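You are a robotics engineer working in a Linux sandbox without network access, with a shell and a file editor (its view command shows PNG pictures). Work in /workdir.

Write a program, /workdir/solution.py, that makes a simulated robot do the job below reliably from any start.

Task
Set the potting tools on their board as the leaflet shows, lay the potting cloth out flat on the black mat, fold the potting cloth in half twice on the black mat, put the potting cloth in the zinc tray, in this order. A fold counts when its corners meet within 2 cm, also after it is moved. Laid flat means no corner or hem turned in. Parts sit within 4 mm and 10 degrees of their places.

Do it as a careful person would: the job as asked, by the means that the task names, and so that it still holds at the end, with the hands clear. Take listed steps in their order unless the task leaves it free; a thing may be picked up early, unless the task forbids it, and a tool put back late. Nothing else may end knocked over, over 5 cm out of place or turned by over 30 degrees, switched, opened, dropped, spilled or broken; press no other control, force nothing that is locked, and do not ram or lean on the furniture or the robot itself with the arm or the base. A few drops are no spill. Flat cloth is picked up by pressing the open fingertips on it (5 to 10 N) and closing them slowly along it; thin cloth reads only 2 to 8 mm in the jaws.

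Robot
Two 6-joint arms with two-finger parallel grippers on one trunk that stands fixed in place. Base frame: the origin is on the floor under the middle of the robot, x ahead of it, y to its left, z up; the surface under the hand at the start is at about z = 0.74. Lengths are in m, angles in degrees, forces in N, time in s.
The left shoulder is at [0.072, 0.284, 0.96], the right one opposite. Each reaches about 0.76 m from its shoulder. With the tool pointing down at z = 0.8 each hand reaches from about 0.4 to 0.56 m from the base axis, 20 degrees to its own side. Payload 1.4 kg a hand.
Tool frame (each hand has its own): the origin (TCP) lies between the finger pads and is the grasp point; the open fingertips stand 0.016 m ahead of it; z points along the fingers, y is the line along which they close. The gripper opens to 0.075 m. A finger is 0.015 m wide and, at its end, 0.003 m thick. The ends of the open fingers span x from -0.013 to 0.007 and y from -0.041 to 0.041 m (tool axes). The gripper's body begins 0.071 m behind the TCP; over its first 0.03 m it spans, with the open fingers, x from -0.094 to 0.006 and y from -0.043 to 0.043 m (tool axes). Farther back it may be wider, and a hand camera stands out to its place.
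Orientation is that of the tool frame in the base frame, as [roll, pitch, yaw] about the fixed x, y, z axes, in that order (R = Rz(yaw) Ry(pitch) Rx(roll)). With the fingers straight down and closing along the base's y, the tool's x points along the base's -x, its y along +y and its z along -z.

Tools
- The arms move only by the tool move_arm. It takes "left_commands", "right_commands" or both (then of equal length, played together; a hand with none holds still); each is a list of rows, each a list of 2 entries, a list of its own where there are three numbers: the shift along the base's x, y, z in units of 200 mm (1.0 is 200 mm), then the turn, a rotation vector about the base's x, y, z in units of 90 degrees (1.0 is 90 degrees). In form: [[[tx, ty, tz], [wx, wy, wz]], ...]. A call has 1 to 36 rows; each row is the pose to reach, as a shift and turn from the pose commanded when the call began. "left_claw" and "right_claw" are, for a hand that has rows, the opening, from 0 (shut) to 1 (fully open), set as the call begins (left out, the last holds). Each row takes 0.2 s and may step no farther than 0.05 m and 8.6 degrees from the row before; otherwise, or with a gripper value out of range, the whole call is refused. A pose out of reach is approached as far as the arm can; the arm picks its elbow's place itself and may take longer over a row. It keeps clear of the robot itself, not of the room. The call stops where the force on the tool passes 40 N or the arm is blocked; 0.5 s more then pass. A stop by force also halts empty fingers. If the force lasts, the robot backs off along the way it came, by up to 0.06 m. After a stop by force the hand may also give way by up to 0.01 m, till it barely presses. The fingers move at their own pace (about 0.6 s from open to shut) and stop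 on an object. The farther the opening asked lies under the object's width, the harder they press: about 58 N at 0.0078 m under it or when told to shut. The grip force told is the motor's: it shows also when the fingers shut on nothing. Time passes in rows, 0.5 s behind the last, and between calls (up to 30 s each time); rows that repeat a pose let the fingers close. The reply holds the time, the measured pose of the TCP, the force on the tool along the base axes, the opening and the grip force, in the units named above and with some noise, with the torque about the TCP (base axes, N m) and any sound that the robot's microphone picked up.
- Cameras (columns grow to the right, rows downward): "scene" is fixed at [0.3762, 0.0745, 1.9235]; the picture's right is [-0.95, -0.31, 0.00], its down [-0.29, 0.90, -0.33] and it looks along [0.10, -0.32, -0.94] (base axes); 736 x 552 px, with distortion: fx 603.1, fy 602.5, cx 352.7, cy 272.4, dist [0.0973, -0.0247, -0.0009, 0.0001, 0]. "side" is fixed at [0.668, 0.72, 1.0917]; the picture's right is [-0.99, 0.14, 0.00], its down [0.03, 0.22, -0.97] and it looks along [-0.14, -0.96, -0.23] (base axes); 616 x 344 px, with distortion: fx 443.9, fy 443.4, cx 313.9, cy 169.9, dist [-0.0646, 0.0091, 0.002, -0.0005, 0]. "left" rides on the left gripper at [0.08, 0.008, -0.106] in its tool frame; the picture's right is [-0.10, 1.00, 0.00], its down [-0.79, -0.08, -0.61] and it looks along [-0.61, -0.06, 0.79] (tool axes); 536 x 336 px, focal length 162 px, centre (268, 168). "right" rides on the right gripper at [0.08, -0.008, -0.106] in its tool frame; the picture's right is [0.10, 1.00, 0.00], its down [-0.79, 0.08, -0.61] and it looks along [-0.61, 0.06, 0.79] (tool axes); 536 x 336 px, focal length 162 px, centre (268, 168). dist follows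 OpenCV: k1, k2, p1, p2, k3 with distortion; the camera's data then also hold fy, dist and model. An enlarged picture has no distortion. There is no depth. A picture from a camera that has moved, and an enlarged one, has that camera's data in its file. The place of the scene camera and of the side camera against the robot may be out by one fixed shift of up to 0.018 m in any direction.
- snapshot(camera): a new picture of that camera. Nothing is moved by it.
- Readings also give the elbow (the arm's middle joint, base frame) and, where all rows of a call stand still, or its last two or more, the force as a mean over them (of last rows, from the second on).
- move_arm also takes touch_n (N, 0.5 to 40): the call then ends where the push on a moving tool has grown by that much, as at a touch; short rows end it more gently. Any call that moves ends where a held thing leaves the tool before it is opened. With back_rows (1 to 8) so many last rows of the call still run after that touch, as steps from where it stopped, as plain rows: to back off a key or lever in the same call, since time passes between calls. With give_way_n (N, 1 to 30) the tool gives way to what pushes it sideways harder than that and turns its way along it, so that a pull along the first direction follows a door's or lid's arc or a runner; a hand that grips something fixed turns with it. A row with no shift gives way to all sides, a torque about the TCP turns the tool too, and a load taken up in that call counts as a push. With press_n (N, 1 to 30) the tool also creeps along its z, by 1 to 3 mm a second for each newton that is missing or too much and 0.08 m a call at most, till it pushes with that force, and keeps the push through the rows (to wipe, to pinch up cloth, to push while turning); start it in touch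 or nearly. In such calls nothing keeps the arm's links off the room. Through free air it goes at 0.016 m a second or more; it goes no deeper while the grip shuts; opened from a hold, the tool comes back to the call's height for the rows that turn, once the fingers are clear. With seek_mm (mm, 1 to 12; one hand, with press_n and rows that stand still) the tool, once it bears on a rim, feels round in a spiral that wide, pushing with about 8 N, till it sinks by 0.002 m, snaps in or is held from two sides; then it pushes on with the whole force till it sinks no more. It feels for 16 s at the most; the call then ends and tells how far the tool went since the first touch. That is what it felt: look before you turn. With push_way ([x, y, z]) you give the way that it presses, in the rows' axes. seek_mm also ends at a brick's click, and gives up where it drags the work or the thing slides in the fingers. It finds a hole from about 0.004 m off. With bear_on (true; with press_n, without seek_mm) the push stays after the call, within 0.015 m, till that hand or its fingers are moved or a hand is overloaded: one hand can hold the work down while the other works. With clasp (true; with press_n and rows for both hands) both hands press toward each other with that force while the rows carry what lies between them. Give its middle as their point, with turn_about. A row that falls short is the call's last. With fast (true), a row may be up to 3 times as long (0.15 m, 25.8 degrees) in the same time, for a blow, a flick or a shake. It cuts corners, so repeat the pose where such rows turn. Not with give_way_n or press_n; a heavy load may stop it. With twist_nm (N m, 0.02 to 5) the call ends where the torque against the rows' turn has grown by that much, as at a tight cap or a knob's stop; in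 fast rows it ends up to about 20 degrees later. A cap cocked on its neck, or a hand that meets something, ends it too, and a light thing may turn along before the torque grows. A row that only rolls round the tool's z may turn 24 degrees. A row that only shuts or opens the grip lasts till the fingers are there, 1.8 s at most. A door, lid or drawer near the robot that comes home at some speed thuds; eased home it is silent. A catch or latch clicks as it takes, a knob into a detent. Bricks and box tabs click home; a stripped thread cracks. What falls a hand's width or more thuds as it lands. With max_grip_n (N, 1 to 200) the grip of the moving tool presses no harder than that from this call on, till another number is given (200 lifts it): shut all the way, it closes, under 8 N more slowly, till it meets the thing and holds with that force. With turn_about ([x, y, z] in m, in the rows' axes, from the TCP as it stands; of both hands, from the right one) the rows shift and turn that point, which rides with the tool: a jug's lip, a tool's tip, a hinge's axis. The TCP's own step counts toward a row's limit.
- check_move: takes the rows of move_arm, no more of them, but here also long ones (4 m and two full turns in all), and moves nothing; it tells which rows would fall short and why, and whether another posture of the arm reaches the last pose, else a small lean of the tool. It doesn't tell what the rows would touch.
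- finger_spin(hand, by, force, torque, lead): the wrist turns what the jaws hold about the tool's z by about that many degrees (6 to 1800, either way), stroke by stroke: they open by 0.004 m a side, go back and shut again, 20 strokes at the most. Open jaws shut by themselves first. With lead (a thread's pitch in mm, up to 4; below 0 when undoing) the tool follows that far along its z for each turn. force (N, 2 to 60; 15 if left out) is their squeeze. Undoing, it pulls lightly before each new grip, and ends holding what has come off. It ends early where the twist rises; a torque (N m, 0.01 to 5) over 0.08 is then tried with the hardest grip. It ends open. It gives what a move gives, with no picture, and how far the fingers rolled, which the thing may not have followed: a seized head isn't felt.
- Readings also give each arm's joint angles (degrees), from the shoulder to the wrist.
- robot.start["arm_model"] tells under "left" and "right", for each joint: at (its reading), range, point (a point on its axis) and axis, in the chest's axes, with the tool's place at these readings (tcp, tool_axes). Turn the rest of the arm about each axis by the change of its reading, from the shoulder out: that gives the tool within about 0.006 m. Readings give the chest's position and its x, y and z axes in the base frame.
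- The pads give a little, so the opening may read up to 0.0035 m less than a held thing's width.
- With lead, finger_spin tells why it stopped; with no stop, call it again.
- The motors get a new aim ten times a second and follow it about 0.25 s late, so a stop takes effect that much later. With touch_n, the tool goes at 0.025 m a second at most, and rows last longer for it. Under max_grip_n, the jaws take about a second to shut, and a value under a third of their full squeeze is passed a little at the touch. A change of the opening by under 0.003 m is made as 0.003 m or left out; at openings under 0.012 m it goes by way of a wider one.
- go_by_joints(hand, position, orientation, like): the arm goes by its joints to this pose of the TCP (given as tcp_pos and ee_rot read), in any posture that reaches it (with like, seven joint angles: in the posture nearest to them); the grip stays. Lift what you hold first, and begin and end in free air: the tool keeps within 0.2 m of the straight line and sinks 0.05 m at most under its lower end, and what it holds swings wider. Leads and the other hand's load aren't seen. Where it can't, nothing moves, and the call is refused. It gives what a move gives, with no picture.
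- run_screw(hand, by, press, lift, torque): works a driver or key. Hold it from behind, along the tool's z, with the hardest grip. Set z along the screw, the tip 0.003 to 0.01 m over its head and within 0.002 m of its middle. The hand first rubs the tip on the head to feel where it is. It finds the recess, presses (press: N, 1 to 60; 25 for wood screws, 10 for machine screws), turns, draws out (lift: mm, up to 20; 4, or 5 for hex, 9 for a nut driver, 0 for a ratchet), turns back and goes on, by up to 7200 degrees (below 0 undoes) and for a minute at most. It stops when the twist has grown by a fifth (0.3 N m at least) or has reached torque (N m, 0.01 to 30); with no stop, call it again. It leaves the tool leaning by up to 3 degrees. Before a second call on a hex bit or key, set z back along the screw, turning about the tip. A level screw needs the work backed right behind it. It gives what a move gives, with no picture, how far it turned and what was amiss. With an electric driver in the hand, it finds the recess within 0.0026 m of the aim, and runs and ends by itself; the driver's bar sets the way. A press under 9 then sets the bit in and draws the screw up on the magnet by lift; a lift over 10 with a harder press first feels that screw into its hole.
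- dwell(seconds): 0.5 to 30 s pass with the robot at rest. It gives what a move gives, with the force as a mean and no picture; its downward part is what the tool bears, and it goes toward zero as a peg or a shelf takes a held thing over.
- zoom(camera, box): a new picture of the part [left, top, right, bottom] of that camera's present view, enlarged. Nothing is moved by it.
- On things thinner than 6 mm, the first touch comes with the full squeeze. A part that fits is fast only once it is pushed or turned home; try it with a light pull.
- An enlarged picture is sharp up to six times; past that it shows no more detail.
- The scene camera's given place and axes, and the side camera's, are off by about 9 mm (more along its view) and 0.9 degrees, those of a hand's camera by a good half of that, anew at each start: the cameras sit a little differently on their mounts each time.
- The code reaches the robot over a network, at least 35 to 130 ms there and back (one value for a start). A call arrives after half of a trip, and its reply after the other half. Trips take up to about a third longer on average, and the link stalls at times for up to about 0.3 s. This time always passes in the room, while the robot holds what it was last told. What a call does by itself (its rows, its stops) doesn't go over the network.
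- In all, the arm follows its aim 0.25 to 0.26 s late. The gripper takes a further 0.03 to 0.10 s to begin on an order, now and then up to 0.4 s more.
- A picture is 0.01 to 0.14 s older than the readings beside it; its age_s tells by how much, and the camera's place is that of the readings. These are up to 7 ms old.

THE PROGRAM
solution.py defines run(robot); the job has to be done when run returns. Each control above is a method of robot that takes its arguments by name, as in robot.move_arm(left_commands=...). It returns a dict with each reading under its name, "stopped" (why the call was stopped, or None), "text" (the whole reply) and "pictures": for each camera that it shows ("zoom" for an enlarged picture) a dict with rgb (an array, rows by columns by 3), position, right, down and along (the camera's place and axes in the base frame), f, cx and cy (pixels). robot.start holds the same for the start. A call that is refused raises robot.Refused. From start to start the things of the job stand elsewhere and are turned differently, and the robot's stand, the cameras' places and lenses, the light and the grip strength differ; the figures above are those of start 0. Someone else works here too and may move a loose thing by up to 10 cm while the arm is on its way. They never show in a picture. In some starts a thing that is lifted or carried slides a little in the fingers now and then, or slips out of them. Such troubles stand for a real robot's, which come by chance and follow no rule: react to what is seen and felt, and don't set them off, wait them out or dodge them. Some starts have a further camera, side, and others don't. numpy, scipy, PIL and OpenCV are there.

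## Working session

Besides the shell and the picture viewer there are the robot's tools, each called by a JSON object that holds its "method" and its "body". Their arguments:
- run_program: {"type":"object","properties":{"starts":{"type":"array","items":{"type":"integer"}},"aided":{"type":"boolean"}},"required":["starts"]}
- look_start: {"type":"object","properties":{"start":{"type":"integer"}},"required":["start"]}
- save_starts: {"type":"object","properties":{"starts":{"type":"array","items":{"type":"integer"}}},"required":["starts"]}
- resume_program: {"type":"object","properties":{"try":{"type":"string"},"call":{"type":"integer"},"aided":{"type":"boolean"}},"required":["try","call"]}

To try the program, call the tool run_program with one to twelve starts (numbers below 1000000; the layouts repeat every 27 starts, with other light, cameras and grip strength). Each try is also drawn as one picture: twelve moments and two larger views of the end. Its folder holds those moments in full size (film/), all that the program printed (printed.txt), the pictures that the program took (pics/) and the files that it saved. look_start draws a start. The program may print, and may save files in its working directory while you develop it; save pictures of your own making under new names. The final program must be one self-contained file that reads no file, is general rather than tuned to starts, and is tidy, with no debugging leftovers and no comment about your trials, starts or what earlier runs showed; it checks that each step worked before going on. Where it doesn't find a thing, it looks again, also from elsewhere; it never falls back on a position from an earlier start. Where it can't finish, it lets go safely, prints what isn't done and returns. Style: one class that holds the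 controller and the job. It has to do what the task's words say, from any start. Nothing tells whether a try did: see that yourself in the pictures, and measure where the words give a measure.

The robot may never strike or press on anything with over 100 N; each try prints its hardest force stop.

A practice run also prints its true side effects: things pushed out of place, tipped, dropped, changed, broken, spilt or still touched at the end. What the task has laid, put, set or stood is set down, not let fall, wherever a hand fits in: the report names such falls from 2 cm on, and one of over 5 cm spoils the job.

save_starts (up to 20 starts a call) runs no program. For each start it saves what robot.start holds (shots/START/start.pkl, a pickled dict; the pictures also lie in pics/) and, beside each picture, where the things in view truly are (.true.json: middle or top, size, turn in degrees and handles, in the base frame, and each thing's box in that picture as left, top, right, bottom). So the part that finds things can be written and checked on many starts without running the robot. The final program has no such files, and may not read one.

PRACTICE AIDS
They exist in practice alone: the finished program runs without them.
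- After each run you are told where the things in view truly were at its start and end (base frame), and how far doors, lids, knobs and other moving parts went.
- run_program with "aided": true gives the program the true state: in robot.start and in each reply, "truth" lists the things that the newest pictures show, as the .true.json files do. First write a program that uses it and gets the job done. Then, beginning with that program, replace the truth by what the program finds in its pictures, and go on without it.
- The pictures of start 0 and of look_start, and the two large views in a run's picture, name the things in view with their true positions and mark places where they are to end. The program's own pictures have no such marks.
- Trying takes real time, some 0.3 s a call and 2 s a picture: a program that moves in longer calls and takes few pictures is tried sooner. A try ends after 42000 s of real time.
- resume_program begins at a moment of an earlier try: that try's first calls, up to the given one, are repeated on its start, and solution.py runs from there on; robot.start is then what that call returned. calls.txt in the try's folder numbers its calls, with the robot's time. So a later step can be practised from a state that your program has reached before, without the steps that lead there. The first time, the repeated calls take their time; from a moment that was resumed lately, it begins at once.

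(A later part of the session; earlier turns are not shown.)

```bash
cd /workdir; for s in 62; do echo == $s; tac runs/087_start$s/dev.txt | sed '/^=====/q' | tac | grep -v "board share" | cut -c1-150 | head -90; done
```

```text
== 62
===== red spade True TRUE [ 1.1 -2.8 -0.8] -0 tilt 0
   stay purple dibber 0.56 [ 0. -2. -0.] -1 err [-1 -3  0] -0 tilt 0
   drag tray right [ 71. -97.   0.] cost 1.0
   rim 0.0027 [0.3 0.3 1.1]
   haul right [0. 0. 8.] miss 8.7 [-0.1 -0.1 -1.1  0.   0.8  0. ] [-4.9, -3.2, -1.0]
   haul right [ 71. -97.   0.] miss 2.9 [ 0.  -0.  -1.1 -0.7  1.5 -0.2] [-4.6, -1.8, -2.8]
   tray moved [ 65. -95.]
ITEMS ['[-0.4 -1.2  1.2] -0 tilt 0', '[ 2.1 -0.9  1.2] -5 tilt 0', '[ 2.5 -0.5  0.2] -1 tilt 0', '[ 1.1 -1.2  0.7] -10 tilt 0', '[1.2 0.2 0.2] -0 tilt
CHECKPOINT items call 531 clock 803.0
real {'go_by_joints': 2, 'move_arm': 539, 'snapshot': 33, 'zoom': 34, 'dwell': 1} cpu 42
   pair score 1.14 worth 0.7 0.8 hold -0.0 len 0.141 dir 28 cost 0.9 fetch [0, 0]
ROUND 000_round share 0.19 {'left': '0.6', 'right': '0.3'} open 0.19 tshort [291, 258, 206, 162] z [1, 1, 1, 28] t 803 n 533
   moved left scene [ 1. -2.] hem 0.4 worth 0.5 cost 0.3
   corner dist [189, 82, 130, 109]
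   pinch left lean 16 0.0024 [[-2, -2, 7], [-2, -1, 4], [-10, 0, 4]]
   moved right scene [-1. -1.] hem 0.4 worth 0.9 cost 0.7
   corner dist [54, 68, 237, 63]
   pinch right lean 28 0.0026 [[1, 2, 8], [-1, 1, 5], [3, 3, 5]]
   stretch 0.152 -> 0.212 0.186 0.0024 0.0026
   flip -0.027 -1
   lay way 156 cost 0.30 16.2 drag 0.07 len 0.39 [array([0.278, 0.386]), array([0.208, 0.231])]
   pair score 2.72 worth 1.0 2.0 hold 0.3 len 0.181 dir 164 cost 0.4 fetch [0, 0]
ROUND 001_round share 0.43 {'left': '1.0', 'right': '1.0'} open 0.47 tshort [245, 105, 257, 73] z [1, 1, 10, 20] t 874 n 570
   moved left scene [2. 0.] hem 1.0 worth 1.0 cost 0.1
   corner dist [31, 244, 234, 135]
   pinch left lean 12 0.002 [[-2, -1, 4], [-3, -1, 3], [-5, -4, 3]]
   moved right scene [-16.  -5.] hem 1.0 worth 1.9 cost 0.3
   corner dist [171, 51, 109, 269]
   pinch right lean 20 0.002 [[1, 0, 5], [1, 0, 3], [1, 1, 3]]
   stretch 0.170 -> 0.200 0.175 0.0019 0.002
   flip -0.086 -1
   lay way 156 cost 0.29 15.2 drag 0.07 len 0.39 [array([0.276, 0.381]), array([0.21 , 0.236])]
   pair score 4.20 worth 1.3 1.9 hold 1.5 len 0.321 dir 140 cost 1.5 fetch [0, 0]
ROUND 002_round share 0.55 {'left': '1.0', 'right': '1.0'} open 0.56 tshort [207, 116, 5, 200] z [2, 1, 5, 1] t 943 n 605
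   moved left scene [ 1. -1.] hem 1.0 worth 1.3 cost 0.2
   corner dist [99, 173, 368, 210]
   pinch left lean 16 0.0026 [[-1, 1, 5], [0, 0, 3], [-5, 0, 4]]
   moved right scene [-2.  1.] hem 1.0 worth 1.9 cost 1.3
   corner dist [303, 322, 51, 133]
   pinch right lean 40 0.0027 [[1, 2, 6], [1, 1, 3], [2, 4, 3]]
   stretch 0.305 -> 0.395 0.369 0.0026 0.0026
   flip -0.013 1
   lay way -54 cost 0.23 8.5 drag 0.0 len 0.32 [array([0.667, 0.191]), array([ 0.38 , -0.014])]
   pair score 4.06 worth 2.0 2.0 hold 0.3 len 0.223 dir 25 cost 1.2 fetch [0, 0]
ROUND 003_round share 0.48 {'right': '1.0', 'left': '1.0'} open 0.49 tshort [102, 220, 65, 104] z [1, 2, 20, 3] t 1013 n 642
   moved right scene [ 1. -3.] hem 1.0 worth 2.0 cost 0.8
   corner dist [290, 135, 206, 69]
   pinch right lean 36 0.0022 [[1, 2, 7], [0, 3, 4], [1, 3, 5]]
   moved left scene [1. 0.] hem 1.0 worth 2.0 cost 0.3
   corner dist [67, 88, 388, 217]
   pinch left lean 24 0.0026 [[-4, 1, 2], [-5, 1, 0], [-4, 1, 0]]
   stretch 0.204 -> 0.324 0.288 0.0027 0.002
   flip -0.079 -1
   lay way 136 cost 0.25 10.8 drag 0.07 len 0.35 [array([0.399, 0.476]), array([0.212, 0.285])]
SMOOTH 004_smooth share 0.871 flaw 64 astray 137 [4, 3, 21, 18] [1, 8, 12, 25] [0, 17, 16, 64] [22, 47] open 0.88 tshort [47, 6, 2, 71] z [1, 3, 1, 1]
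   stroke left [  57. -100.    0.] 0 [[-1, 0, 2], [45, -83, 3], [57, -99, 2]]
SMOOTH 005_smooth share 0.962 flaw 16 astray 81 [4, 0, 4, 15] [0, 1, 9, 16] [6, 7, 13, 9] [4, 21] open 0.98 tshort [25, 8, 4, 7] z [1, 3, 1, 1] t 1122
   stroke left [-44.  60.   0.] 0 [[-2, -2, 0], [-35, 50, 2], [-42, 59, 2]]
SMOOTH 006_smooth share 0.956 flaw 25 astray 47 [4, 2, 4, 20] [1, 2, 18, 18] [6, 0, 2, 25] [-1, 25] open 0.97 tshort [9, 3, 8, 26] z [1, 3, 1, 1] t 11
   stroke left [ 66. -39.   0.] 0 [[1, -1, 1], [65, -29, 1]]
SMOOTH 007_smooth share 0.985 flaw 9 astray 46 [4, 2, 0, 4] [0, 1, 1, 1] [3, 1, 7, 9] [2, 12] open 1.00 tshort [9, 1, 2, 12] z [-1, 1, 1, 1] t 1174
   stroke left [-56. -10.   0.] 0 [[-3, -2, 4], [-56, -16, 4]]
SMOOTH 008_smooth share 0.993 flaw 24 astray 26 [24, 3, 3, 4] [20, 1, 2, 20] [2, 3, -1, -5] [0, 0] open 1.00 tshort [3, 2, 5, 4] z [1, 3, 1, 1] t 1195
   iron left 0 52.8
   [short] 746 r as the arm can: row 2 (row 2: the arm can't take that pose from this posture; short by 0.0 m and 0.0 degrees) right_tcp_pos: [0.0163,
   stroke left [ 26. -47.   0.] 0 [[-3, 1, 3], [17, -30, 3], [28, -49, 3]]
SMOOTH 009_smooth share 0.989 flaw 9 astray 46 [9, 3, 2, 4] [3, 1, 2, 8] [7, 0, 2, 0] [6, 1] open 1.00 tshort [5, 5, 0, 6] z [1, 3, -1, 1] t 1222
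   iron left 0 2.7
   [short] 757 ached as far as the arm can: row 6 (row 6: the arm would meet the robot's body; short by 0.004 m and 0.0 degrees) right_tcp_pos: [0.016
   [short] 759 ached as far as the arm can: row 1 (row 1: the arm would meet the robot's body; short by 0.011 m and 1.0 degrees) right_tcp_pos: [0.016
   [short] 761 ached as far as the arm can: row 1 (row 1: the arm would meet the robot's body; short by 0.01 m and 1.0 degrees) right_tcp_pos: [0.0163
   [short] 763 ached as far as the arm can: row 1 (row 1: the arm would meet the robot's body; short by 0.009 m and 1.0 degrees) right_tcp_pos: [0.016
SMOOTH 010_smooth share 0.984 flaw 33 astray 51 [33, 3, 2, 4] [26, 0, 2, 31] [6, 1, -1, -4] [0, 1] open 1.00 tshort [2, 2, 2, 4] z [1, 3, -1, 1] t 125
   iron left 0 53.2
   stroke left [33. 74.  0.] 0 [[0, -1, 1], [27, 62, 1], [34, 73, 1]]
SMOOTH 011_smooth share 0.984 flaw 21 astray 34 [3, 2, 4, 21] [0, 1, 17, 17] [3, -1, -1, 7] [-2, 8] open 0.99 tshort [2, 1, 4, 8] z [1, 3, 1, 1] t 127
   iron left 3 52.6
   stroke left [ 51. -28.   0.] 0 [[1, 0, 2], [52, -18, 0]]
SMOOTH 012_smooth share 0.998 flaw 4 astray 44 [4, 1, 0, 3] [0, 1, 1, 1] [1, 1, 1, 2] [1, 4] open 1.00 tshort [1, 1, 1, 5] z [0, 1, 1, 1] t 1306
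   pair score 7.40 worth 1.9 1.9 hold 3.6 len 0.345 dir 43 cost 1.0 fetch [0, 0]
ROUND 013_round share 1.00 {'left': '1.0', 'right': '1.0'} open 1.00 tshort [1, 1, 1, 5] z [0, 1, 1, 1] t 1306 n 803
   moved left scene [-0.  1.] hem 1.0 worth 1.9 cost 0.9
   corner dist [315, 62, 366, 477]
   pinch left lean 40 0.0024 [[0, 0, 2], [2, -1, -2], [4, -1, -2]]
   moved right scene [7. 9.] hem 1.0 worth 2.0 cost 0.1
   corner dist [472, 337, 64, 310]
   pinch right lean 12 0.0022 [[0, -1, 3], [-1, -2, 1], [0, 1, 2]]
   stretch 0.326 -> 0.386 0.355 0.0024 0.0022
   flip 0.132 1
   lay way -44 cost 0.17 3.9 drag 0.0 len 0.32 [array([0.663, 0.236]), array([ 0.428, -0.005])]
```

```bash
cd /workdir; sed -n 1,24p src/p_cloth.py; sed -n 58,330p src/p_cloth.py
```

```text
    # ------------------------------------------------------------ handling the cloth

    def look_at_cloth(self, name="scene", near=None, half=0.36):
        """The cloth as a camera shows it round the mat or round a place, or None."""
        grid = lift_to(plan_points(self.mat[:2, 3] if near is None else near, half), MAT_Z + 0.002)
        cam = self.zoom_on(name, grid[::len(grid) - 1, ::len(grid) - 1].reshape(-1, 3))
        hidden = cam.covered.astype(np.uint8)
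        paint_hull(hidden, cam, apply(self.board, box_corners([0, 0, -0.01], [*BOARD_HALF + 0.003, 0.011])))
        for part in [s for parts in self.item_solids().values() for s in parts]:
            paint_hull(hidden, cam, apply(part.T, box_corners([0, 0, 0], part.half + part.radius * np.array([1, 1, 0]))))
        pixels = project(cam, grid)
        tones, unknown = sample(cam.tones, pixels), (sample(hidden, pixels) > 0) | ~in_view(cam, pixels)
        unknown[[0, -1]] = unknown[:, [0, -1]] = True
        x, y, _ = np.moveaxis(apply(inverse(self.table_frame()), grid), 2, 0)
        unknown |= (x < -MAT_HALF[0] - 0.012) | ((x > LEAFLET_FOOT[0]) & (y > LEAFLET_FOOT[1]))
        on_mat = (np.abs(apply(inverse(self.mat), grid)[..., :2]) < MAT_HALF).all(2)
        bare = on_mat & ~unknown & (tones[..., 0] - tones[..., 1] < 0.13)
        if bare.sum() > 2000:
            tones[..., :2] -= np.median(tones[bare], 0)[:2] - 0.02
        view = cloth_view(grid[0, 0, :2], tones, unknown, near)
        if view: view.rgb = sample(cam.rgb, pixels); view.tones = tones; view.unk = unknown  # DEV
        return view

    def touch_down(self, poses, gap, force, within=0.01):
        """Sets the open fingertips on the cloth, this near their places along the closing line, and presses; tells whether they got there."""
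        aims = dict(poses)
        for _ in range(3):
            if self.follow({h: [shifted(T, z * UP) for z in (0.027, 0.02, 0.014)] for h, T in aims.items()}, 0.025):
                return False
            if max(self.settle(h, shifted(T, 0.014 * UP), 0.0015, 2) for h, T in aims.items()) > 0.015:
                return False
            self.follow({h: [shifted(T, 0.001 * UP)] for h, T in aims.items()}, 0.006, free=False, still=1)
            misses = {h: (self.tip(h) - apply(poses[h], FINGERTIP)) * [1, 1, 0] for h in aims}
            aims = {h: shifted(T, -0.7 * misses[h]) for h, T in aims.items() if abs(misses[h] @ T[:3, 1]) > within}
            if not aims:
                break
            log('   again', {h: np.round(misses[h] * 1e3, 1) for h in aims})  # DEV
        self.press(poses, gap, force)
        return True

    def press(self, poses, gap, force):
        """Presses down the fingertips that stand at these poses."""
        self.trail = [{h: self.tip(h) for h in poses}]  # DEV
        angles = {h: self.angles_for(h, shifted(self.where(h), np.clip(T[2, 3] - 0.001 - self.where(h)[2, 3], -0.004, 0) * UP))[0] for h, T in poses.items()}
        self.play({h: [q + force * give(h, q)[0]] for h, q in angles.items()})
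        self.work_jaws(poses, gap, 2, **self.push(poses, force))
        self.trail.append({h: self.tip(h) for h in poses})  # DEV

    def gather(self, hands):
        """Shuts the pressing fingers slowly along the cloth."""
        for grip in (6, 25):
            self.work_jaws(hands, 0, max_grip_n=grip, **self.push(hands, PINCH_FORCE))

    def pinch(self, poses, gap, lift=0.025, within=0.01):
        """Pinches the cloth up with one or both hands; tells whether they hold it."""
        if not self.touch_down(poses, gap, PINCH_FORCE, within):
            return False
        self.gather(poses)
        self.trail.append({h: self.tip(h) for h in poses})  # DEV
        if lift:
            self.follow({h: [shifted(self.where(h), lift * UP)] for h in poses}, 0.015)
        for h, T in poses.items(): log('   pinch', h, 'lean', round(np.degrees(np.arccos(-T[2, 2]))), self.gap(h), np.round((np.array([t[h] for t in self.trail]) - apply(T, FINGERTIP)) * 1e3).astype(int).tolist())  # DEV
        return all(map(self.holds_cloth, poses))

    def stroke(self, hand, T, by, gap, swing=0.0):
        """Presses the fingertips on the cloth and draws it along the mat, turning it as well; they go on by what they still lack."""
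        if self.travel(hand, shifted(T, 0.05 * UP), gap, still=0) or not self.touch_down({hand: T}, gap, 3):
            return
        axes, start, by = self.where(hand)[:3, :3], self.tip(hand), lift_to(by, 0.0)
        self.aim[hand], done, wanted = self.motor_angles(hand), np.zeros(4), np.r_[by - min(0.006, norm(by)) * unit(by), swing]
        for _ in range(3):
            count = math.ceil(max(norm((wanted - done)[:3]) / 0.01 + 0.4, abs(wanted[3] - done[3]) / 0.07))
            steps = np.linspace(done, wanted, count + 1)[1:]
            path = tip_poses(np.array([turn(angle * UP) @ axes for angle in steps[:, 3]]), start + steps[:, :3])
            stopped, rest = self.play({hand: list(self.angles_for(hand, path)[0])}, **self.push([hand], 3)), start + by - self.tip(hand)
            self.trail.append({hand: self.tip(hand)})  # DEV
            if stopped or rest @ unit(by) < 0.007:
                break
            done, wanted = wanted, wanted + np.r_[0.9 * rest[:2], 0, 0]
        self.follow({hand: [shifted(self.where(hand), 0.05 * UP)]}, 0.02, still=0)
        log('   stroke', hand, np.round(by * 1e3), round(np.degrees(swing)), np.round((np.array([t[hand] for t in self.trail[1:]]) - apply(T, FINGERTIP)) * 1e3).astype(int).tolist())  # DEV

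    def holds_cloth(self, hand):
        return 0.001 < self.gap(hand) < 0.03

    def cloth_shift(self, hand, view, point):
        """How far the cloth round a point lies from where a view showed it, as a hand's camera sees it; None if it is not that cloth."""
        near = self.look_at_cloth(hand, point, 0.06)
        if near is None:
            return None
        known = (near.unknown == 0).astype(np.float32)
        wider = plan_sample(view, view.red, plan_points(point, 0.082))
        scores = np.nan_to_num(cv2.matchTemplate(wider, near.red, cv2.TM_CCOEFF_NORMED, mask=known), posinf=0, neginf=0)
        scores = cv2.resize(scores, None, fx=4, fy=4, interpolation=cv2.INTER_CUBIC)
        shift = 0.022 - ((np.array(cv2.minMaxLoc(scores)[3]) + 0.5) / 4 - 0.5) * PLAN_STEP
        log('   shift', hand, np.round(shift * 1e3, 1), '%.2f' % scores.max(), 'known %.2f' % known.mean()); dev_near(self, near, view, point)  # DEV
        return shift if scores.max() > 0.6 and np.abs(shift).max() < 0.021 else None

    def let_go(self, hands, gap=0.04):
        self.work_jaws(hands, gap)
        self.follow({h: [shifted(self.where(h), 0.07 * UP)] for h in hands}, 0.025, still=0)

    def stretch(self, longest):
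        """Draws the hands apart until the cloth between them is taut; gives the length that it has between them."""
        poses = {h: self.where(h) for h in HANDS}
        span = self.tip("left") - self.tip("right")
        wanted = reached = norm(span)
        while wanted < longest and wanted - reached < 0.02 and all(map(self.holds_cloth, HANDS)):
            wanted += 0.03
            self.follow({h: [shifted(poses[h], SIDE[h] * unit(span) * (wanted - norm(span)) / 2)] for h in HANDS}, 0.02, free=False)
            reached = norm(self.tip("left") - self.tip("right"))
        log('   stretch %.3f -> %.3f %.3f' % (norm(span), wanted, reached), self.gap('left'), self.gap('right'))  # DEV
        return reached - 0.6 * (wanted - reached)

    # ------------------------------------------------------------ laying the cloth down

    def ground_costs(self):
        """Maps of the places round the mat: how unfit each is for the cloth, and the room that a hand and a hem have there."""
        grid = box_grid(self.mat[:2, 3], (0.6, 0.6), 0.01, MAT_Z + 0.008)
        parts = self.furniture()
        tall = [s for group in self.item_solids().values() for s in group if s.half[2] > 0.015]

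        def away(solids, z=0.0):
            return np.min([distance_to(s, grid + z * UP) for s in solids] + [np.ones(len(grid))], 0)

        def within(distance, margin):
            return np.clip(1 - distance / margin, 0, 1)

        off_mat, tray = distance_to(solid(self.mat, (*MAT_HALF, 0.1)), grid), [solid(self.tray, (*TRAY_HALF, TRAY_RIM))]
        platform = away([solid(pose(p=PLATFORM[0]), PLATFORM[1] + [0, 0, 0.1])])
        front = apply(inverse(self.table_frame()), grid)[:, 0] + MAT_HALF[0] + 0.012
        cost = (np.clip(off_mat / 0.015 + 0.5, 0, 1) + 8 * np.maximum(off_mat, 0) + 6 * within(away(tray), 0.015)
                + 15 * within(away(parts["board"]), 0.02) + 15 * within(away(tall), 0.06) + 6 * within(platform, 0.02)
                + 6 * within(away(parts["leaflet"], 0.03), 0.02) + 4 * within(front, 0.01))
        room = np.min([away(tray + parts["board"]), away(tall) - 0.03, platform - 0.02, front + 0.01], 0)
        free = np.min([away(tray + parts["board"]), away(tall) - 0.03, away(parts["leaflet"], 0.03), front + 0.045], 0)
        return NS(origin=grid[0, :2], cost=cost.reshape(121, 121), room=room.reshape(121, 121), free=free.reshape(121, 121))

    def lay_options(self, hands, span, outline, drag, central=False):
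        """Places to lay the cloth, best first. The hands end a span apart; outline(s) is the cloth's half width s behind them."""
        ground, (behind, widths) = self.ground_costs(), np.array(outline).T
        s = np.linspace(behind[0], behind[-1], 13)
        shape = np.array([(-b, w * k) for b, w in zip(s, np.interp(s, behind, widths)) for k in np.linspace(-1, 1, 13)])
        trail = shape[-13:] - [drag, 0]
        middles = box_grid(self.mat[:2, 3], (0.15, 0.15), 0.01)[:, :2]
        options = []
        for way in heading(self.mat[:, 0]) + np.radians(np.arange(0, 360, 10)):
            m = direction(way)
            axes, fronts = np.array([m, across(m)]), middles + m * behind[-1] / 2
            aim = self.mat[:2, 3] + 0.015 * m if central else [self.mat[0, 3] - 0.02, 0.0]
            common = (map_value(ground, ground.cost, fronts[:, None] + shape @ axes).mean(1)
                      + 0.04 * map_value(ground, ground.cost, fronts[:, None] + trail @ axes).mean(1)
                      + 0.3 * np.abs(middles - aim).sum(1))
            for side in (1, -1) if len(hands) == 2 else (0,):
                if side * m[0] < -0.2:
                    continue
                cost, ends = common + abs(side) * (1 - side * m[0]) * (0.5 - 0.4 * side * m[0]), {}
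                for h in hands:
                    ends[h] = fronts + side * SIDE[h] * across(m) * span / 2
                    last, first = (np.linalg.norm(p - SHOULDER[h][:2], axis=1) for p in (ends[h], ends[h] - m * behind[-1]))
                    cost = cost + (4 * np.maximum(last - 0.63, 0) + 20 * np.maximum(last - 0.68, 0) + 6 * np.maximum(0.2 - last, 0)
                                   + 3 * np.maximum(first - 0.63, 0) + 20 * np.maximum(first - 0.72, 0) + 6 * np.maximum(0.19 - first, 0)
                                   + 12 * np.maximum(0.03 - map_value(ground, ground.room, ends[h]), 0))
                k = cost.argmin()
                options.append(NS(cost=float(cost[k]), way=m, side=side, ends={h: ends[h][k] for h in hands}))
        return sorted(options, key=lambda o: o.cost)

    def lay_down(self, options, length, grips):
        """Trails the hanging cloth of this length onto the mat at the first place that the arms can serve; gives that place."""
        starts, platform = {h: self.where(h) for h in grips}, solid(pose(p=PLATFORM[0]), PLATFORM[1] + [0, 0, 1])
        for option, drag in [(o, d) for o in options[:4] for d in (0.07, 0.035, 0.0)] + [(o, 0.0) for o in options[4:12]]:
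            steps = [(-length - drag - 0.015, length + 0.035, 0, 0), (-length - drag + 0.125, length - 0.04, 0, 0), *LANDING]
            routes, axes, aside = {}, {}, across(option.way)
            for h, grip in grips.items():
                upright = turn(UP * (heading(-option.way) - grip.inward)) @ grip.pose[:3, :3]
                routes[h] = [lift_to(option.ends[h] + s * option.way + pull * option.side * SIDE[h] * aside, MAT_Z + z) for s, z, pull, _ in steps]
                axes[h] = [turn(-tilt * lift_to(aside, 0.0)) @ upright for *_, tilt in steps]
            if any(distance_to(platform, route[0]) < 0.025 for route in routes.values()):
                continue
            plans, cost = self.plan_routes(starts, routes, axes)
            if cost < 50 and self.passable(plans):
                log('   lay', 'way %.0f' % np.degrees(heading(option.way)), 'cost %.2f %.1f' % (option.cost, cost), 'drag', drag, 'len %.2f' % length, list(option.ends.values()))  # DEV
                self.follow(plans, 0.03, free=False)
                return option
            if cost < 50: log('   impassable')  # DEV
        return None

    # ------------------------------------------------------------ spreading the cloth

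    def reach_for(self, hand, spots):
        """How hard it is for a hand to pinch each spot, and where: one that is too far off has to be stroked nearer first."""
        count, ground = len(spots.hem), self.ground_costs()
        efforts = [self.pinch_options(hand, spots.points[k], heading(spots.along[k]), PINCH_GAP)[1].min() for k in np.arange(1, count + 1, 3) % count]
        efforts, handy = np.repeat(efforts, 3)[:count], ground.origin + 0.01 * np.argwhere((ground.room > 0.05) & (ground.cost < 2))
        handy = np.vstack([handy[np.linalg.norm(handy - SHOULDER[hand][:2], axis=1) < EASY_REACH], SHOULDER[hand][:2]])
        excess, nearest = cKDTree(handy).query(spots.points)
        away = np.min([np.linalg.norm(spots.points - SHOULDER[h][:2], axis=1) for h in HANDS], 0)
        fetched = (efforts >= 50) & (excess > 0.01) & (excess < 0.16) & (away < 0.67)
        return np.where(fetched, 3 + 40 * excess, efforts), np.where(fetched[:, None], handy[nearest], spots.points)

    def choose_grips(self, view, trailing, rng, noise, both=True):
        """The two spots of the outline that are most worth holding, by their hands in the order to take them; or else one spot."""
        def grip(hand, k, T):
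            return NS(spot=spots.points[k], point=places[hand][k], along=spots.along[k], hem=spots.hem[k], pose=T)

        spots, worth, places = edge_spots(view), {}, {}
        liking = ndimage.gaussian_filter1d(rng.normal(0, 5 * noise, len(spots.hem)), 7, mode="wrap")
        liking += np.clip(3 * (spots.points - view.middle) @ trailing, -0.25, 0.1)
        for hand in HANDS:
            efforts, places[hand] = self.reach_for(hand, spots)
            worth[hand] = spots.worth + liking - 0.15 * efforts
        span = places["left"][:, None] - places["right"]
        score = (worth["left"][:, None] + worth["right"] + hold_worth(spots)
                 + np.interp(span[..., 1] / (np.linalg.norm(span, axis=2) + 1e-9), [-0.5, -0.3, 1.0], [-50, -0.6, 0]))
        best, near = NS(score=-1.5, grips=None), np.linalg.norm(spots.points[:, None] - spots.points, axis=2) < 0.025
        for _ in range(25 * both):
            i, k = np.unravel_index(score.argmax(), score.shape)
            if score[i, k] < best.score:
                break
            pair = {"left": i, "right": k}
            poses, cost = self.pinch_pair({h: places[h][pair[h]] for h in HANDS}, {h: heading(spots.along[pair[h]]) for h in HANDS}, PINCH_GAP, 0.2)
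            approaches = {h: np.array([shifted(poses[h], max(SIDE[h] * z, 0) * UP) for z in (-0.14, -0.07, 0, 0.07, 0.14)]) for h in HANDS}
            cramped = crowding(self.arms_apart(approaches, PINCH_GAP))
            barred = {"right": cramped[:2].max(), "left": cramped[3:].max()}
            rating = score[i, k] - 0.3 * cramped[2] - 0.02 * min(barred.values()) - 0.005 * max(barred.values())
            if cost < 50 and rating > best.score:
                best = NS(score=rating, grips={h: grip(h, pair[h], poses[h])
                                               for h in sorted(HANDS, key=lambda h: -spots.hem[pair[h]] - 0.1 * barred[h])})
                best.text = 'score %.2f worth %.1f %.1f hold %.1f len %.3f dir %d cost %.1f fetch %s' % (score[i, k], spots.worth[i], spots.worth[k], hold_worth(spots)[i, k], norm(spots.points[i] - spots.points[k]), np.degrees(heading(span[i, k])), cost, [int(1e3 * norm(g.point - g.spot)) for g in best.grips.values()])  # DEV
            score[np.ix_(near[i], near[k])] = -math.inf
        if best.grips:
            log('   pair', best.text)  # DEV
            return best.grips
        hand = max(HANDS, key=lambda h: worth[h].max())
        k = worth[hand].argmax()
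        poses, costs = self.pinch_options(hand, places[hand][k], heading(spots.along[k]), PINCH_GAP)
        return {hand: grip(hand, k, poses[costs.argmin()])} if costs.min() < 50 else None

    def grip_anew(self, hand, grip, camera):
        """The grip at about the same place as a camera shows the cloth now, or None."""
        view = self.look_at_cloth(camera, grip.point, 0.13)
        if view is None:
            return None
        spots = edge_spots(view)
        off = np.linalg.norm(spots.points - grip.point, axis=1)
        k = np.argmax(spots.worth - (off / 0.03) ** 2 + spots.along @ grip.along)
        T, cost = self.pinch_options(hand, spots.points[k], heading(spots.along[k]), PINCH_GAP)
        cost += (3 * (3 - (T[:, :3, :3] * grip.pose[:3, :3]).sum((1, 2)))
                 + 2 * crowding(self.arms_apart({hand: T, OTHER[hand]: self.where(OTHER[hand])[None]}, PINCH_GAP)))
        log('   moved', hand, camera, np.round((spots.points[k] - grip.point) * 1e3), 'hem %.1f worth %.1f cost %.1f' % (spots.hem[k], spots.worth[k], cost.min()))  # DEV
        if off[k] > 0.045 or spots.worth[k] < -1.5 or cost.min() >= 50:
            return None
        return NS(spot=grip.spot, point=spots.points[k], along=spots.along[k], hem=spots.hem[k], pose=T[cost.argmin()])

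    def take_edge(self, hand, grip):
        """Looks at a spot of the edge once more and pinches it; gives the grip that holds, or None."""
        for attempt in range(3):
            seen = self.grip_anew(hand, grip, "scene")
            if seen is None and not self.travel(hand, shifted(grip.pose, 0.1 * UP), PINCH_GAP):
                seen = self.grip_anew(hand, grip, hand)
            if seen is None:
                break
            grip, gap = seen, PINCH_GAP + 0.005 * attempt
            T = shifted(grip.pose, lift_to(0.006 * attempt * across(grip.along), 0.0))
            if self.travel(hand, shifted(T, 0.07 * UP), gap, still=0):
                break
            dev_pinch(self, hand, T)  # DEV
            if self.pinch({hand: T}, gap) and (self.gap(hand) < 0.009 or attempt == 2):
                return grip
            self.let_go([hand], PINCH_GAP)
        return None

    def lay_from_one_hand(self, hand, grip):
        """Draws the cloth over the mat with the one hand that holds it."""
        grip.inward = heading(self.mat[:2, 3] - self.tip(hand)[:2])
        self.carry({hand: [np.r_[(self.tip(hand)[:2] + self.mat[:2, 3]) / 2, max(self.tip(hand)[2], MAT_Z + 0.25)]]})
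        return self.lay_down(self.lay_options([hand], 0.0, [(0.0, 0.03), (0.34, 0.14)], 0.07), 0.36, {hand: grip})

    def lay_from_both_hands(self, view, held, overturn):
        """Lifts the cloth, draws it taut and lays it down; if it can with the side that lay up still up, or else turned over as asked."""
        span, middle = held["left"].spot - held["right"].spot, (held["left"].spot + held["right"].spot) / 2
        body = (view.middle - middle) @ across(unit(span)) * (-1 if overturn else 1)
        width = norm(self.tip("left") - self.tip("right"))
        first = self.lay_options(HANDS, 0.3, [(-0.045, 0.17), (0.33, HALF_SIDE)], 0.07)[0]
        line = first.ends["left"] - first.ends["right"]
        over = (first.ends["left"] + first.ends["right"]) / 2 - 0.18 * first.way
        up = {h: np.r_[self.tip(h)[:2] + 0.3 * (view.middle - middle), MAT_Z + 0.16] for h in HANDS}
        high = {h: np.r_[over + SIDE[h] * unit(line) * max(width, min(width + 0.04, 0.2)) / 2, MAT_Z + 0.41] for h in HANDS}
        swing = turn([0, 0, wrap(heading(line) - heading(span))])
        if not self.carry({h: [up[h], high[h]] for h in HANDS}, {h: [held[h].pose[:3, :3], swing @ held[h].pose[:3, :3]] for h in HANDS}):
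            log('   NO LIFT')  # DEV
            return None
        width = self.stretch(0.47)
        if not all(map(self.holds_cloth, HANDS)):
            return None
        dev_hang(self)  # DEV
```

```bash
cd /workdir && ls && wc -l src/*.py && cat mk.sh fin.sh && cat exp/p1.py
```

```text
ch.py
ch2.py
dev.py
e13.py
e14.py
e23a.py
e23b.py
e23c.py
ed.py
exp
fg.py
fgs.py
fin.sh
fm.py
fm2.py
fmon.py
kin0.py
mf.py
mk.sh
mock.py
names.py
pics
pv.py
runs
seq.py
sh.sh
shots
sm.py
solution.py
src
st.py
start0
t1.py
t10.py
t100.py
t101.py
t102.py
t103.py
t104.py
t105.py
t106.py
t107.py
t108.py
t109.py
t11.py
t110.py
t111.py
t112.py
t113.py
t114.py
t115.py
t116.py
t117.py
t118.py
t119.py
t12.py
t120.py
t121.py
t122.py
t123.py
t124.py
t125.py
t126.py
t127.py
t128.py
t13.py
t14.py
t15.py
t16.py
t17.py
t18.py
t19.py
t2.py
t20.py
t21.py
t22.py
t23.py
t24.py
t25.py
t26.py
t27.py
t28.py
t29.py
t3.py
t30.py
t31.py
t32.py
t33.py
t34.py
t35.py
t36.py
t37.py
t4.py
t40.py
t41.py
t42.py
t43.py
t44.py
t45.py
t46.py
t47.py
t48.py
t5.py
t50.py
t51.py
t52.py
t53.py
t54.py
t55.py
t56.py
t57.py
t58.py
t59.py
t6.py
t60.py
t61.py
t62.py
t63.py
t64.py
t65.py
t66.py
t67.py
t68.py
t69.py
t7.py
t70.py
t71.py
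t72.py
t73.py
t74.py
t75.py
t76.py
t77.py
t78.py
t79.py
t8.py
t80.py
t81.py
t82.py
t83.py
t84.py
t85.py
t86.py
t87.py
t88.py
t89.py
t9.py
t90.py
t91.py
t92.py
t93.py
t94.py
t95.py
tmp
tools_m.py
tr.py
vc.py
vl.py
vv.py
   211 src/a_geom.py
   256 src/b_vision.py
   114 src/c_body.py
    99 src/d_space.py
   223 src/e_cloth_vision.py
   326 src/f_items.py
   291 src/g_arms.py
   187 src/h_plan.py
   484 src/k_items.py
   209 src/m_room.py
   509 src/p_cloth.py
   340 src/q_fold.py
    57 src/r_job.py
     5 src/z_run.py
  3311 total
#!/bin/bash
cd /workdir; cat src/[a-y]_*.py exp/devhead.py $(for n in "$@"; do echo exp/$n.py; done) > solution.py
#!/bin/bash
cd /workdir; cat src/[a-z]_*.py | grep -v '# DEV$' > ${1:-solution.py}; python names.py ${1:-solution.py} x
_stage=dev_stage
def dev_stage(j,name,arg=None):
    _stage(j,name,arg)
    if name=='items': j.robot._cap[0]=j.reading['clock']+1000
    if name=='fold1' and not getattr(j,'once',0): j.once=1;j.robot._cap[0]=j.reading['clock']+620
def run(robot):
    j=PottingJob(Counted(robot));j.keep=0;j.robot._cap[0]=1500
    log('UNDONE',guarded(j.perform));guarded(dev_done,j)
```

```bash
cd /workdir && cat src/h_plan.py
```

```text
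    # ------------------------------------------------------------ keeping clear

    def solids(self, skip=()):
        found = {"platform": [solid(pose(p=PLATFORM[0]), PLATFORM[1])]}
        found["table"] = [solid(pose(p=[0, 0, TABLE_Z - 0.1]), (3, 3, 0.1))]
        found.update(self.furniture(), **self.item_solids(), heap=self.heap)
        return [s for name, parts in found.items() if name not in skip for s in parts]

    def furniture(self):
        F = self.table_frame()
        rim = [solid(self.tray @ pose(p=[*(TRAY_HALF * side), 0]), (*np.where(side, 0.002, TRAY_HALF), TRAY_RIM))
               for side in ((1, 0), (-1, 0), (0, 1), (0, -1))]
        return {"board": [solid(shifted(self.board, -UP * 0.02), (*BOARD_HALF, 0.02))], "tray": rim,
                "leaflet": [solid(F @ pose(turn([0, 0.55, 0]), [0.38, 0.335, 0.1]), (0.06, 0.25, 0.17))],
                "wall": [solid(F @ pose(p=[0.97, 0, 0]), (0.5, 3, 3))]}

    def item_solids(self):
        return {item.name: [solid(self.poses[item.name] @ s.T, s.half, s.radius) for s in item.solids] for item in KIT if item.name in self.poses}

    def clearance(self, hand, T, q, gap, skip=(), load=None):
        """Least distance of an arm, at true tool poses T with angles q, from the things round it and the other arm."""
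        balls = hand_balls(gap) if load is None else np.vstack([hand_balls(gap), load])
        centres, solids = placed(T, balls[:, :3]), self.solids(skip)
        links, link_radii = arm_balls(hand, q)
        least = np.minimum(least_distance(solids, centres, balls[:, 3]), least_distance(solids, links, link_radii))
        if OTHER[hand] not in skip:
            other = OTHER[hand]
            theirs = hand_balls(self.gap(other))[::3]
            others, other_radii = arm_balls(other, self.motor_angles(other))
            others = np.vstack([others, apply(self.where(other), theirs[:, :3]), SHOULDER[other], SHOULDER[other] - 0.06 * UP])
            other_radii = np.r_[other_radii, theirs[:, 3] + 0.01, 0.06, 0.06]
            mine, radii = np.concatenate([centres[:, ::3], links], 1), np.r_[balls[::3, 3] + 0.01, link_radii]
            for centre, radius in zip(others, other_radii):
                least = np.minimum(least, (np.linalg.norm(mine - centre, axis=2) - radii).min(1) - radius)
        foot = solid(pose(p=SHOULDER[hand] - 0.05 * UP), (0, 0, 0.1), 0.055)
        return np.minimum(least, least_distance([foot], centres, balls[:, 3]))

    def pose_quality(self, hand, T, gap, skip=(), load=None):
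        """Joint slack and clearance for true tool poses; poses out of reach get no clearance."""
        q, slack = self.angles_for(hand, T)
        room, ok = np.full(len(T), -1.0), slack > 0.02
        if ok.any():
            room[ok] = self.clearance(hand, T[ok], q[ok], gap, skip, load)
        return slack, room

    def way_to(self, hand, goal, gap=0.0, load=None, skip=()):
        """Joint path to these motor angles, by way of a raised posture where the direct way is not clear."""
        start, width = self.motor_angles(hand), max(gap, self.gap(hand))

        def room(route):
            q = np.concatenate([np.linspace(a, b, int(np.abs(b - a).max() / 0.04) + 2) for a, b in zip(route, route[1:])])
            T = np.array([true_pose(hand, self.errors[hand], x, 0.0) for x in q])
            clear = self.clearance(hand, T, q, width, skip, load)
            from_start, to_goal = (np.linalg.norm(T[:, :3, 3] - T[i, :3, 3], axis=1) for i in (0, -1))
            wanted = np.minimum(0.03, np.minimum(clear[0] - 0.004 + 0.1 * from_start, clear[-1] - 0.004 + 0.1 * to_goal))
            return (clear - wanted).min()

        def raised(q, by):
            return np.clip(q - by * np.array([0, 1.0, 0.2, -0.8, 0, 0]), JOINT_LOW + 0.05, JOINT_HIGH - 0.05)

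        def folded(q):
            return np.r_[q[0], PARKED[1:4] - [0.25, 0, 0.25], PARKED[4], q[5]]

        routes = [[start, goal]] + [[start, raised((start + goal) / 2, by), goal] for by in (0.2, 0.45)]
        routes += [[start, raised(start, by), raised(goal, by), goal] for by in (0.2, 0.45)]
        routes += [[start, raised(start, 0.25), folded(start), folded(goal), raised(goal, 0.25), goal]]
        route = next((r for r in routes if room(r) >= 0), None) or max(routes, key=room)
        return [q for a, b in zip(route, route[1:]) for q in self.swing(hand, b, a)]

    def travel(self, hand, T, gap=None, load=None, skip=(), **options):
        """Takes an arm clear of everything to a tool pose, setting its opening on the way."""
        path = self.way_to(hand, self.angles_for(hand, T)[0], gap or 0.0, load, skip)
        return self.play({hand: path}, None if gap is None else {hand: gap}, free=True, **options)

    def park(self, hands=HANDS):
        """Folds arms out to their sides, clear of the table and of the scene camera's view."""
        for group in [hands] + 2 * [[h] for h in hands]:
            paths = {h: self.swing(h, PARKED) if self.tray is None else self.way_to(h, self.parking[h]) for h in group if not self.parked(h)}
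            if paths:
                self.play(paths, free=True)

    def parked(self, hand):
        return np.abs(self.motor_angles(hand) - self.parking[hand]).max() < 0.1

    def choose_parking(self):
        """Lets each arm park as far back as it takes to leave board and tray in the scene camera's sight."""
        eye = self.scene_pose[:3, 3]
        rays = np.vstack([apply(T, box_grid((0, 0), half, 0.025)) for T, half in ((self.board, BOARD_HALF), (self.tray, TRAY_HALF))]) - eye
        for hand in HANDS:
            centres, radii = arm_balls(hand, PARKINGS)
            passing = np.linalg.norm(np.cross(centres[..., None, :] - eye, rays), axis=-1) / np.linalg.norm(rays, axis=1)
            self.parking[hand] = PARKINGS[((passing < radii[:, None] + 0.01).any(1).sum(1) + 3 * np.arange(len(PARKINGS))).argmin()]

    def arms_apart(self, poses, gap=0.01):
        """Least distance between the two arms at these tool poses (n x 4 x 4 for each)."""
        balls, sets = hand_balls(gap)[::2], []
        for h in HANDS:
            links, radii = arm_balls(h, self.angles_for(h, poses[h])[0])
            sets.append(np.concatenate([placed(poses[h], balls[:, :3]), links], 1))
        radii, (a, b) = np.r_[balls[:, 3] + 0.004, radii], sets
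        squares = (a ** 2).sum(2)[:, :, None] + (b ** 2).sum(2)[:, None] - 2 * a @ b.transpose(0, 2, 1)
        return (np.sqrt(np.maximum(squares, 0)) - radii[:, None] - radii).min((1, 2))

    def tip(self, hand):
        return apply(self.where(hand), FINGERTIP)

    def plan_carry(self, hand, points, start, wishes, hinge=None, others=None):
        """Tool poses, near the wished axes, that lead the fingertips from a start pose through points; and their cost.

        A hinge is the tool axis that lies along a held crease; others are the other hand's poses at the same times."""
        last, turns = self.angles_for(hand, start)[0][None], NEAR_TURNS if hinge is None else hinge_turns(hinge)
        totals, layers = np.zeros(1), []
        for i, (p, wish) in enumerate(zip(points, wishes)):
            if hinge is None:
                T = tip_poses(np.concatenate([wish @ turns, turn([0, 0, heading(p - SHOULDER[hand])]) @ STANCES]), p)
                cost = 0.7 * (2 - T[:, :3, 1] @ wish[:, 1] - T[:, :3, 2] @ wish[:, 2])
            else:
                T = tip_poses(wish @ turns, p)
                cost = 6 * (1 - T[:, :3, :3] @ hinge @ (wish @ hinge)) + (6 if i == len(points) - 1 else 2.5 if i > len(points) - 7 else 0.5) * (1 - T[:, :3, 2] @ wish[:, 2])
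            q, slack = self.angles_for(hand, T)
            cost += 3 * np.maximum(0.2 - slack, 0)
            best = np.argsort(cost + 100 * (slack < 0.04))[:min(250, (slack >= 0.04).sum())]
            if not len(best):
                return None, math.inf
            T, q = T[best], q[best]
            room = self.clearance(hand, T, q, 0.01, skip=("table", OTHER[hand]))
            room = np.minimum(room, lowest(T, 0.01, 0.005) - MAT_Z + 0.018)
            cost = cost[best] + 60 * np.maximum(0.028 - room, 0) + 50 * (room < 0.008)
            if others is not None:
                cost += crowding(self.arms_apart({hand: T, OTHER[hand]: others[i][None]})) / 2
            steps = totals + 3 * (((q[:, None] - last) * [1, 1, 1, 1, 1, 0.6]) ** 2).sum(2)
            layers.append((T, steps.argmin(1)))
            totals, last = steps.min(1) + cost, q
        k, poses = totals.argmin(), []
        for T, back in layers[::-1]:
            poses.insert(0, T[k])
            k = back[k]
        return poses, float(totals.min())

    def follow(self, plans, step=0.03, **options):
        """Leads one or both hands through their poses in step with each other."""
        last, paths = {h: self.where(h) for h in plans}, {h: [] for h in plans}
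        for goals in zip(*plans.values()):
            goals = dict(zip(plans, goals))
            count = max(len(self.line(h, goals[h], step, last[h])) for h in plans)
            for h in plans:
                between = [blend(last[h], goals[h], (i + 1) / count) for i in range(count)]
                tips = np.linspace(apply(last[h], FINGERTIP), apply(goals[h], FINGERTIP), count + 1)[1:]
                paths[h] += list(self.angles_for(h, tip_poses(np.array(between)[:, :3, :3], tips))[0])
            last = goals
        return self.play(paths, **{"free": True, **options})

    def plan_routes(self, starts, routes, axes=None, creased=False):
        """Plans the fingertips' polylines from start poses; axes are the wished tool axes at their corners."""
        plans, costs, tasks = {}, {}, {}
        points, at = waypoints([[apply(starts[h], FINGERTIP), *routes[h]] for h in routes], 0.06)
        for h, p in zip(routes, points):
            marks = [pose(R) for R in [starts[h][:3, :3], *(axes[h] if axes else [starts[h][:3, :3]] * len(routes[h]))]]
            wishes = [blend(marks[math.ceil(s) - 1], marks[math.ceil(s)], s - math.ceil(s) + 1)[:3, :3] for s in at]
            tasks[h] = (h, p, starts[h], wishes, unit(np.cross(starts[h][:3, 1], UP)) @ starts[h][:3, :3] if creased else None)
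            plans[h], costs[h] = self.plan_carry(*tasks[h])
            if costs[h] >= 50:
                return plans, costs[h]
        if len(plans) == 2 and crowding(self.arms_apart({h: np.array(plans[h]) for h in HANDS})).any():
            for h in (*HANDS, HANDS[0]):
                plans[h], costs[h] = self.plan_carry(*tasks[h], plans[OTHER[h]])
        return plans, sum(costs.values())

    def carry(self, routes, axes=None, step=0.03, **options):
        """Leads the fingertips of one or both hands along polylines; returns False if there is no clear way."""
        plans, cost = self.plan_routes({h: self.where(h) for h in routes}, routes, axes)
        if cost < 50:
            self.follow(plans, step, **options)
        return cost < 50

    def passable(self, plans):
        """Whether the robot itself finds the hands' way through these poses clear of its body and of its other arm."""
        rows = {}
        for h, poses in plans.items():
            origin = tool_pose(h, self.aim[h])
            goals = [tool_pose(h, q) for q in self.angles_for(h, np.array(poses))[0]]
            rows[h + "_commands"] = [(pose_change(origin, T) / ROW_UNITS[:, None]).tolist() for T in goals[:36]]
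        try:
            return shortfall(self.robot.check_move(**rows)) < 0.004
        except self.robot.Refused:
            return True
```

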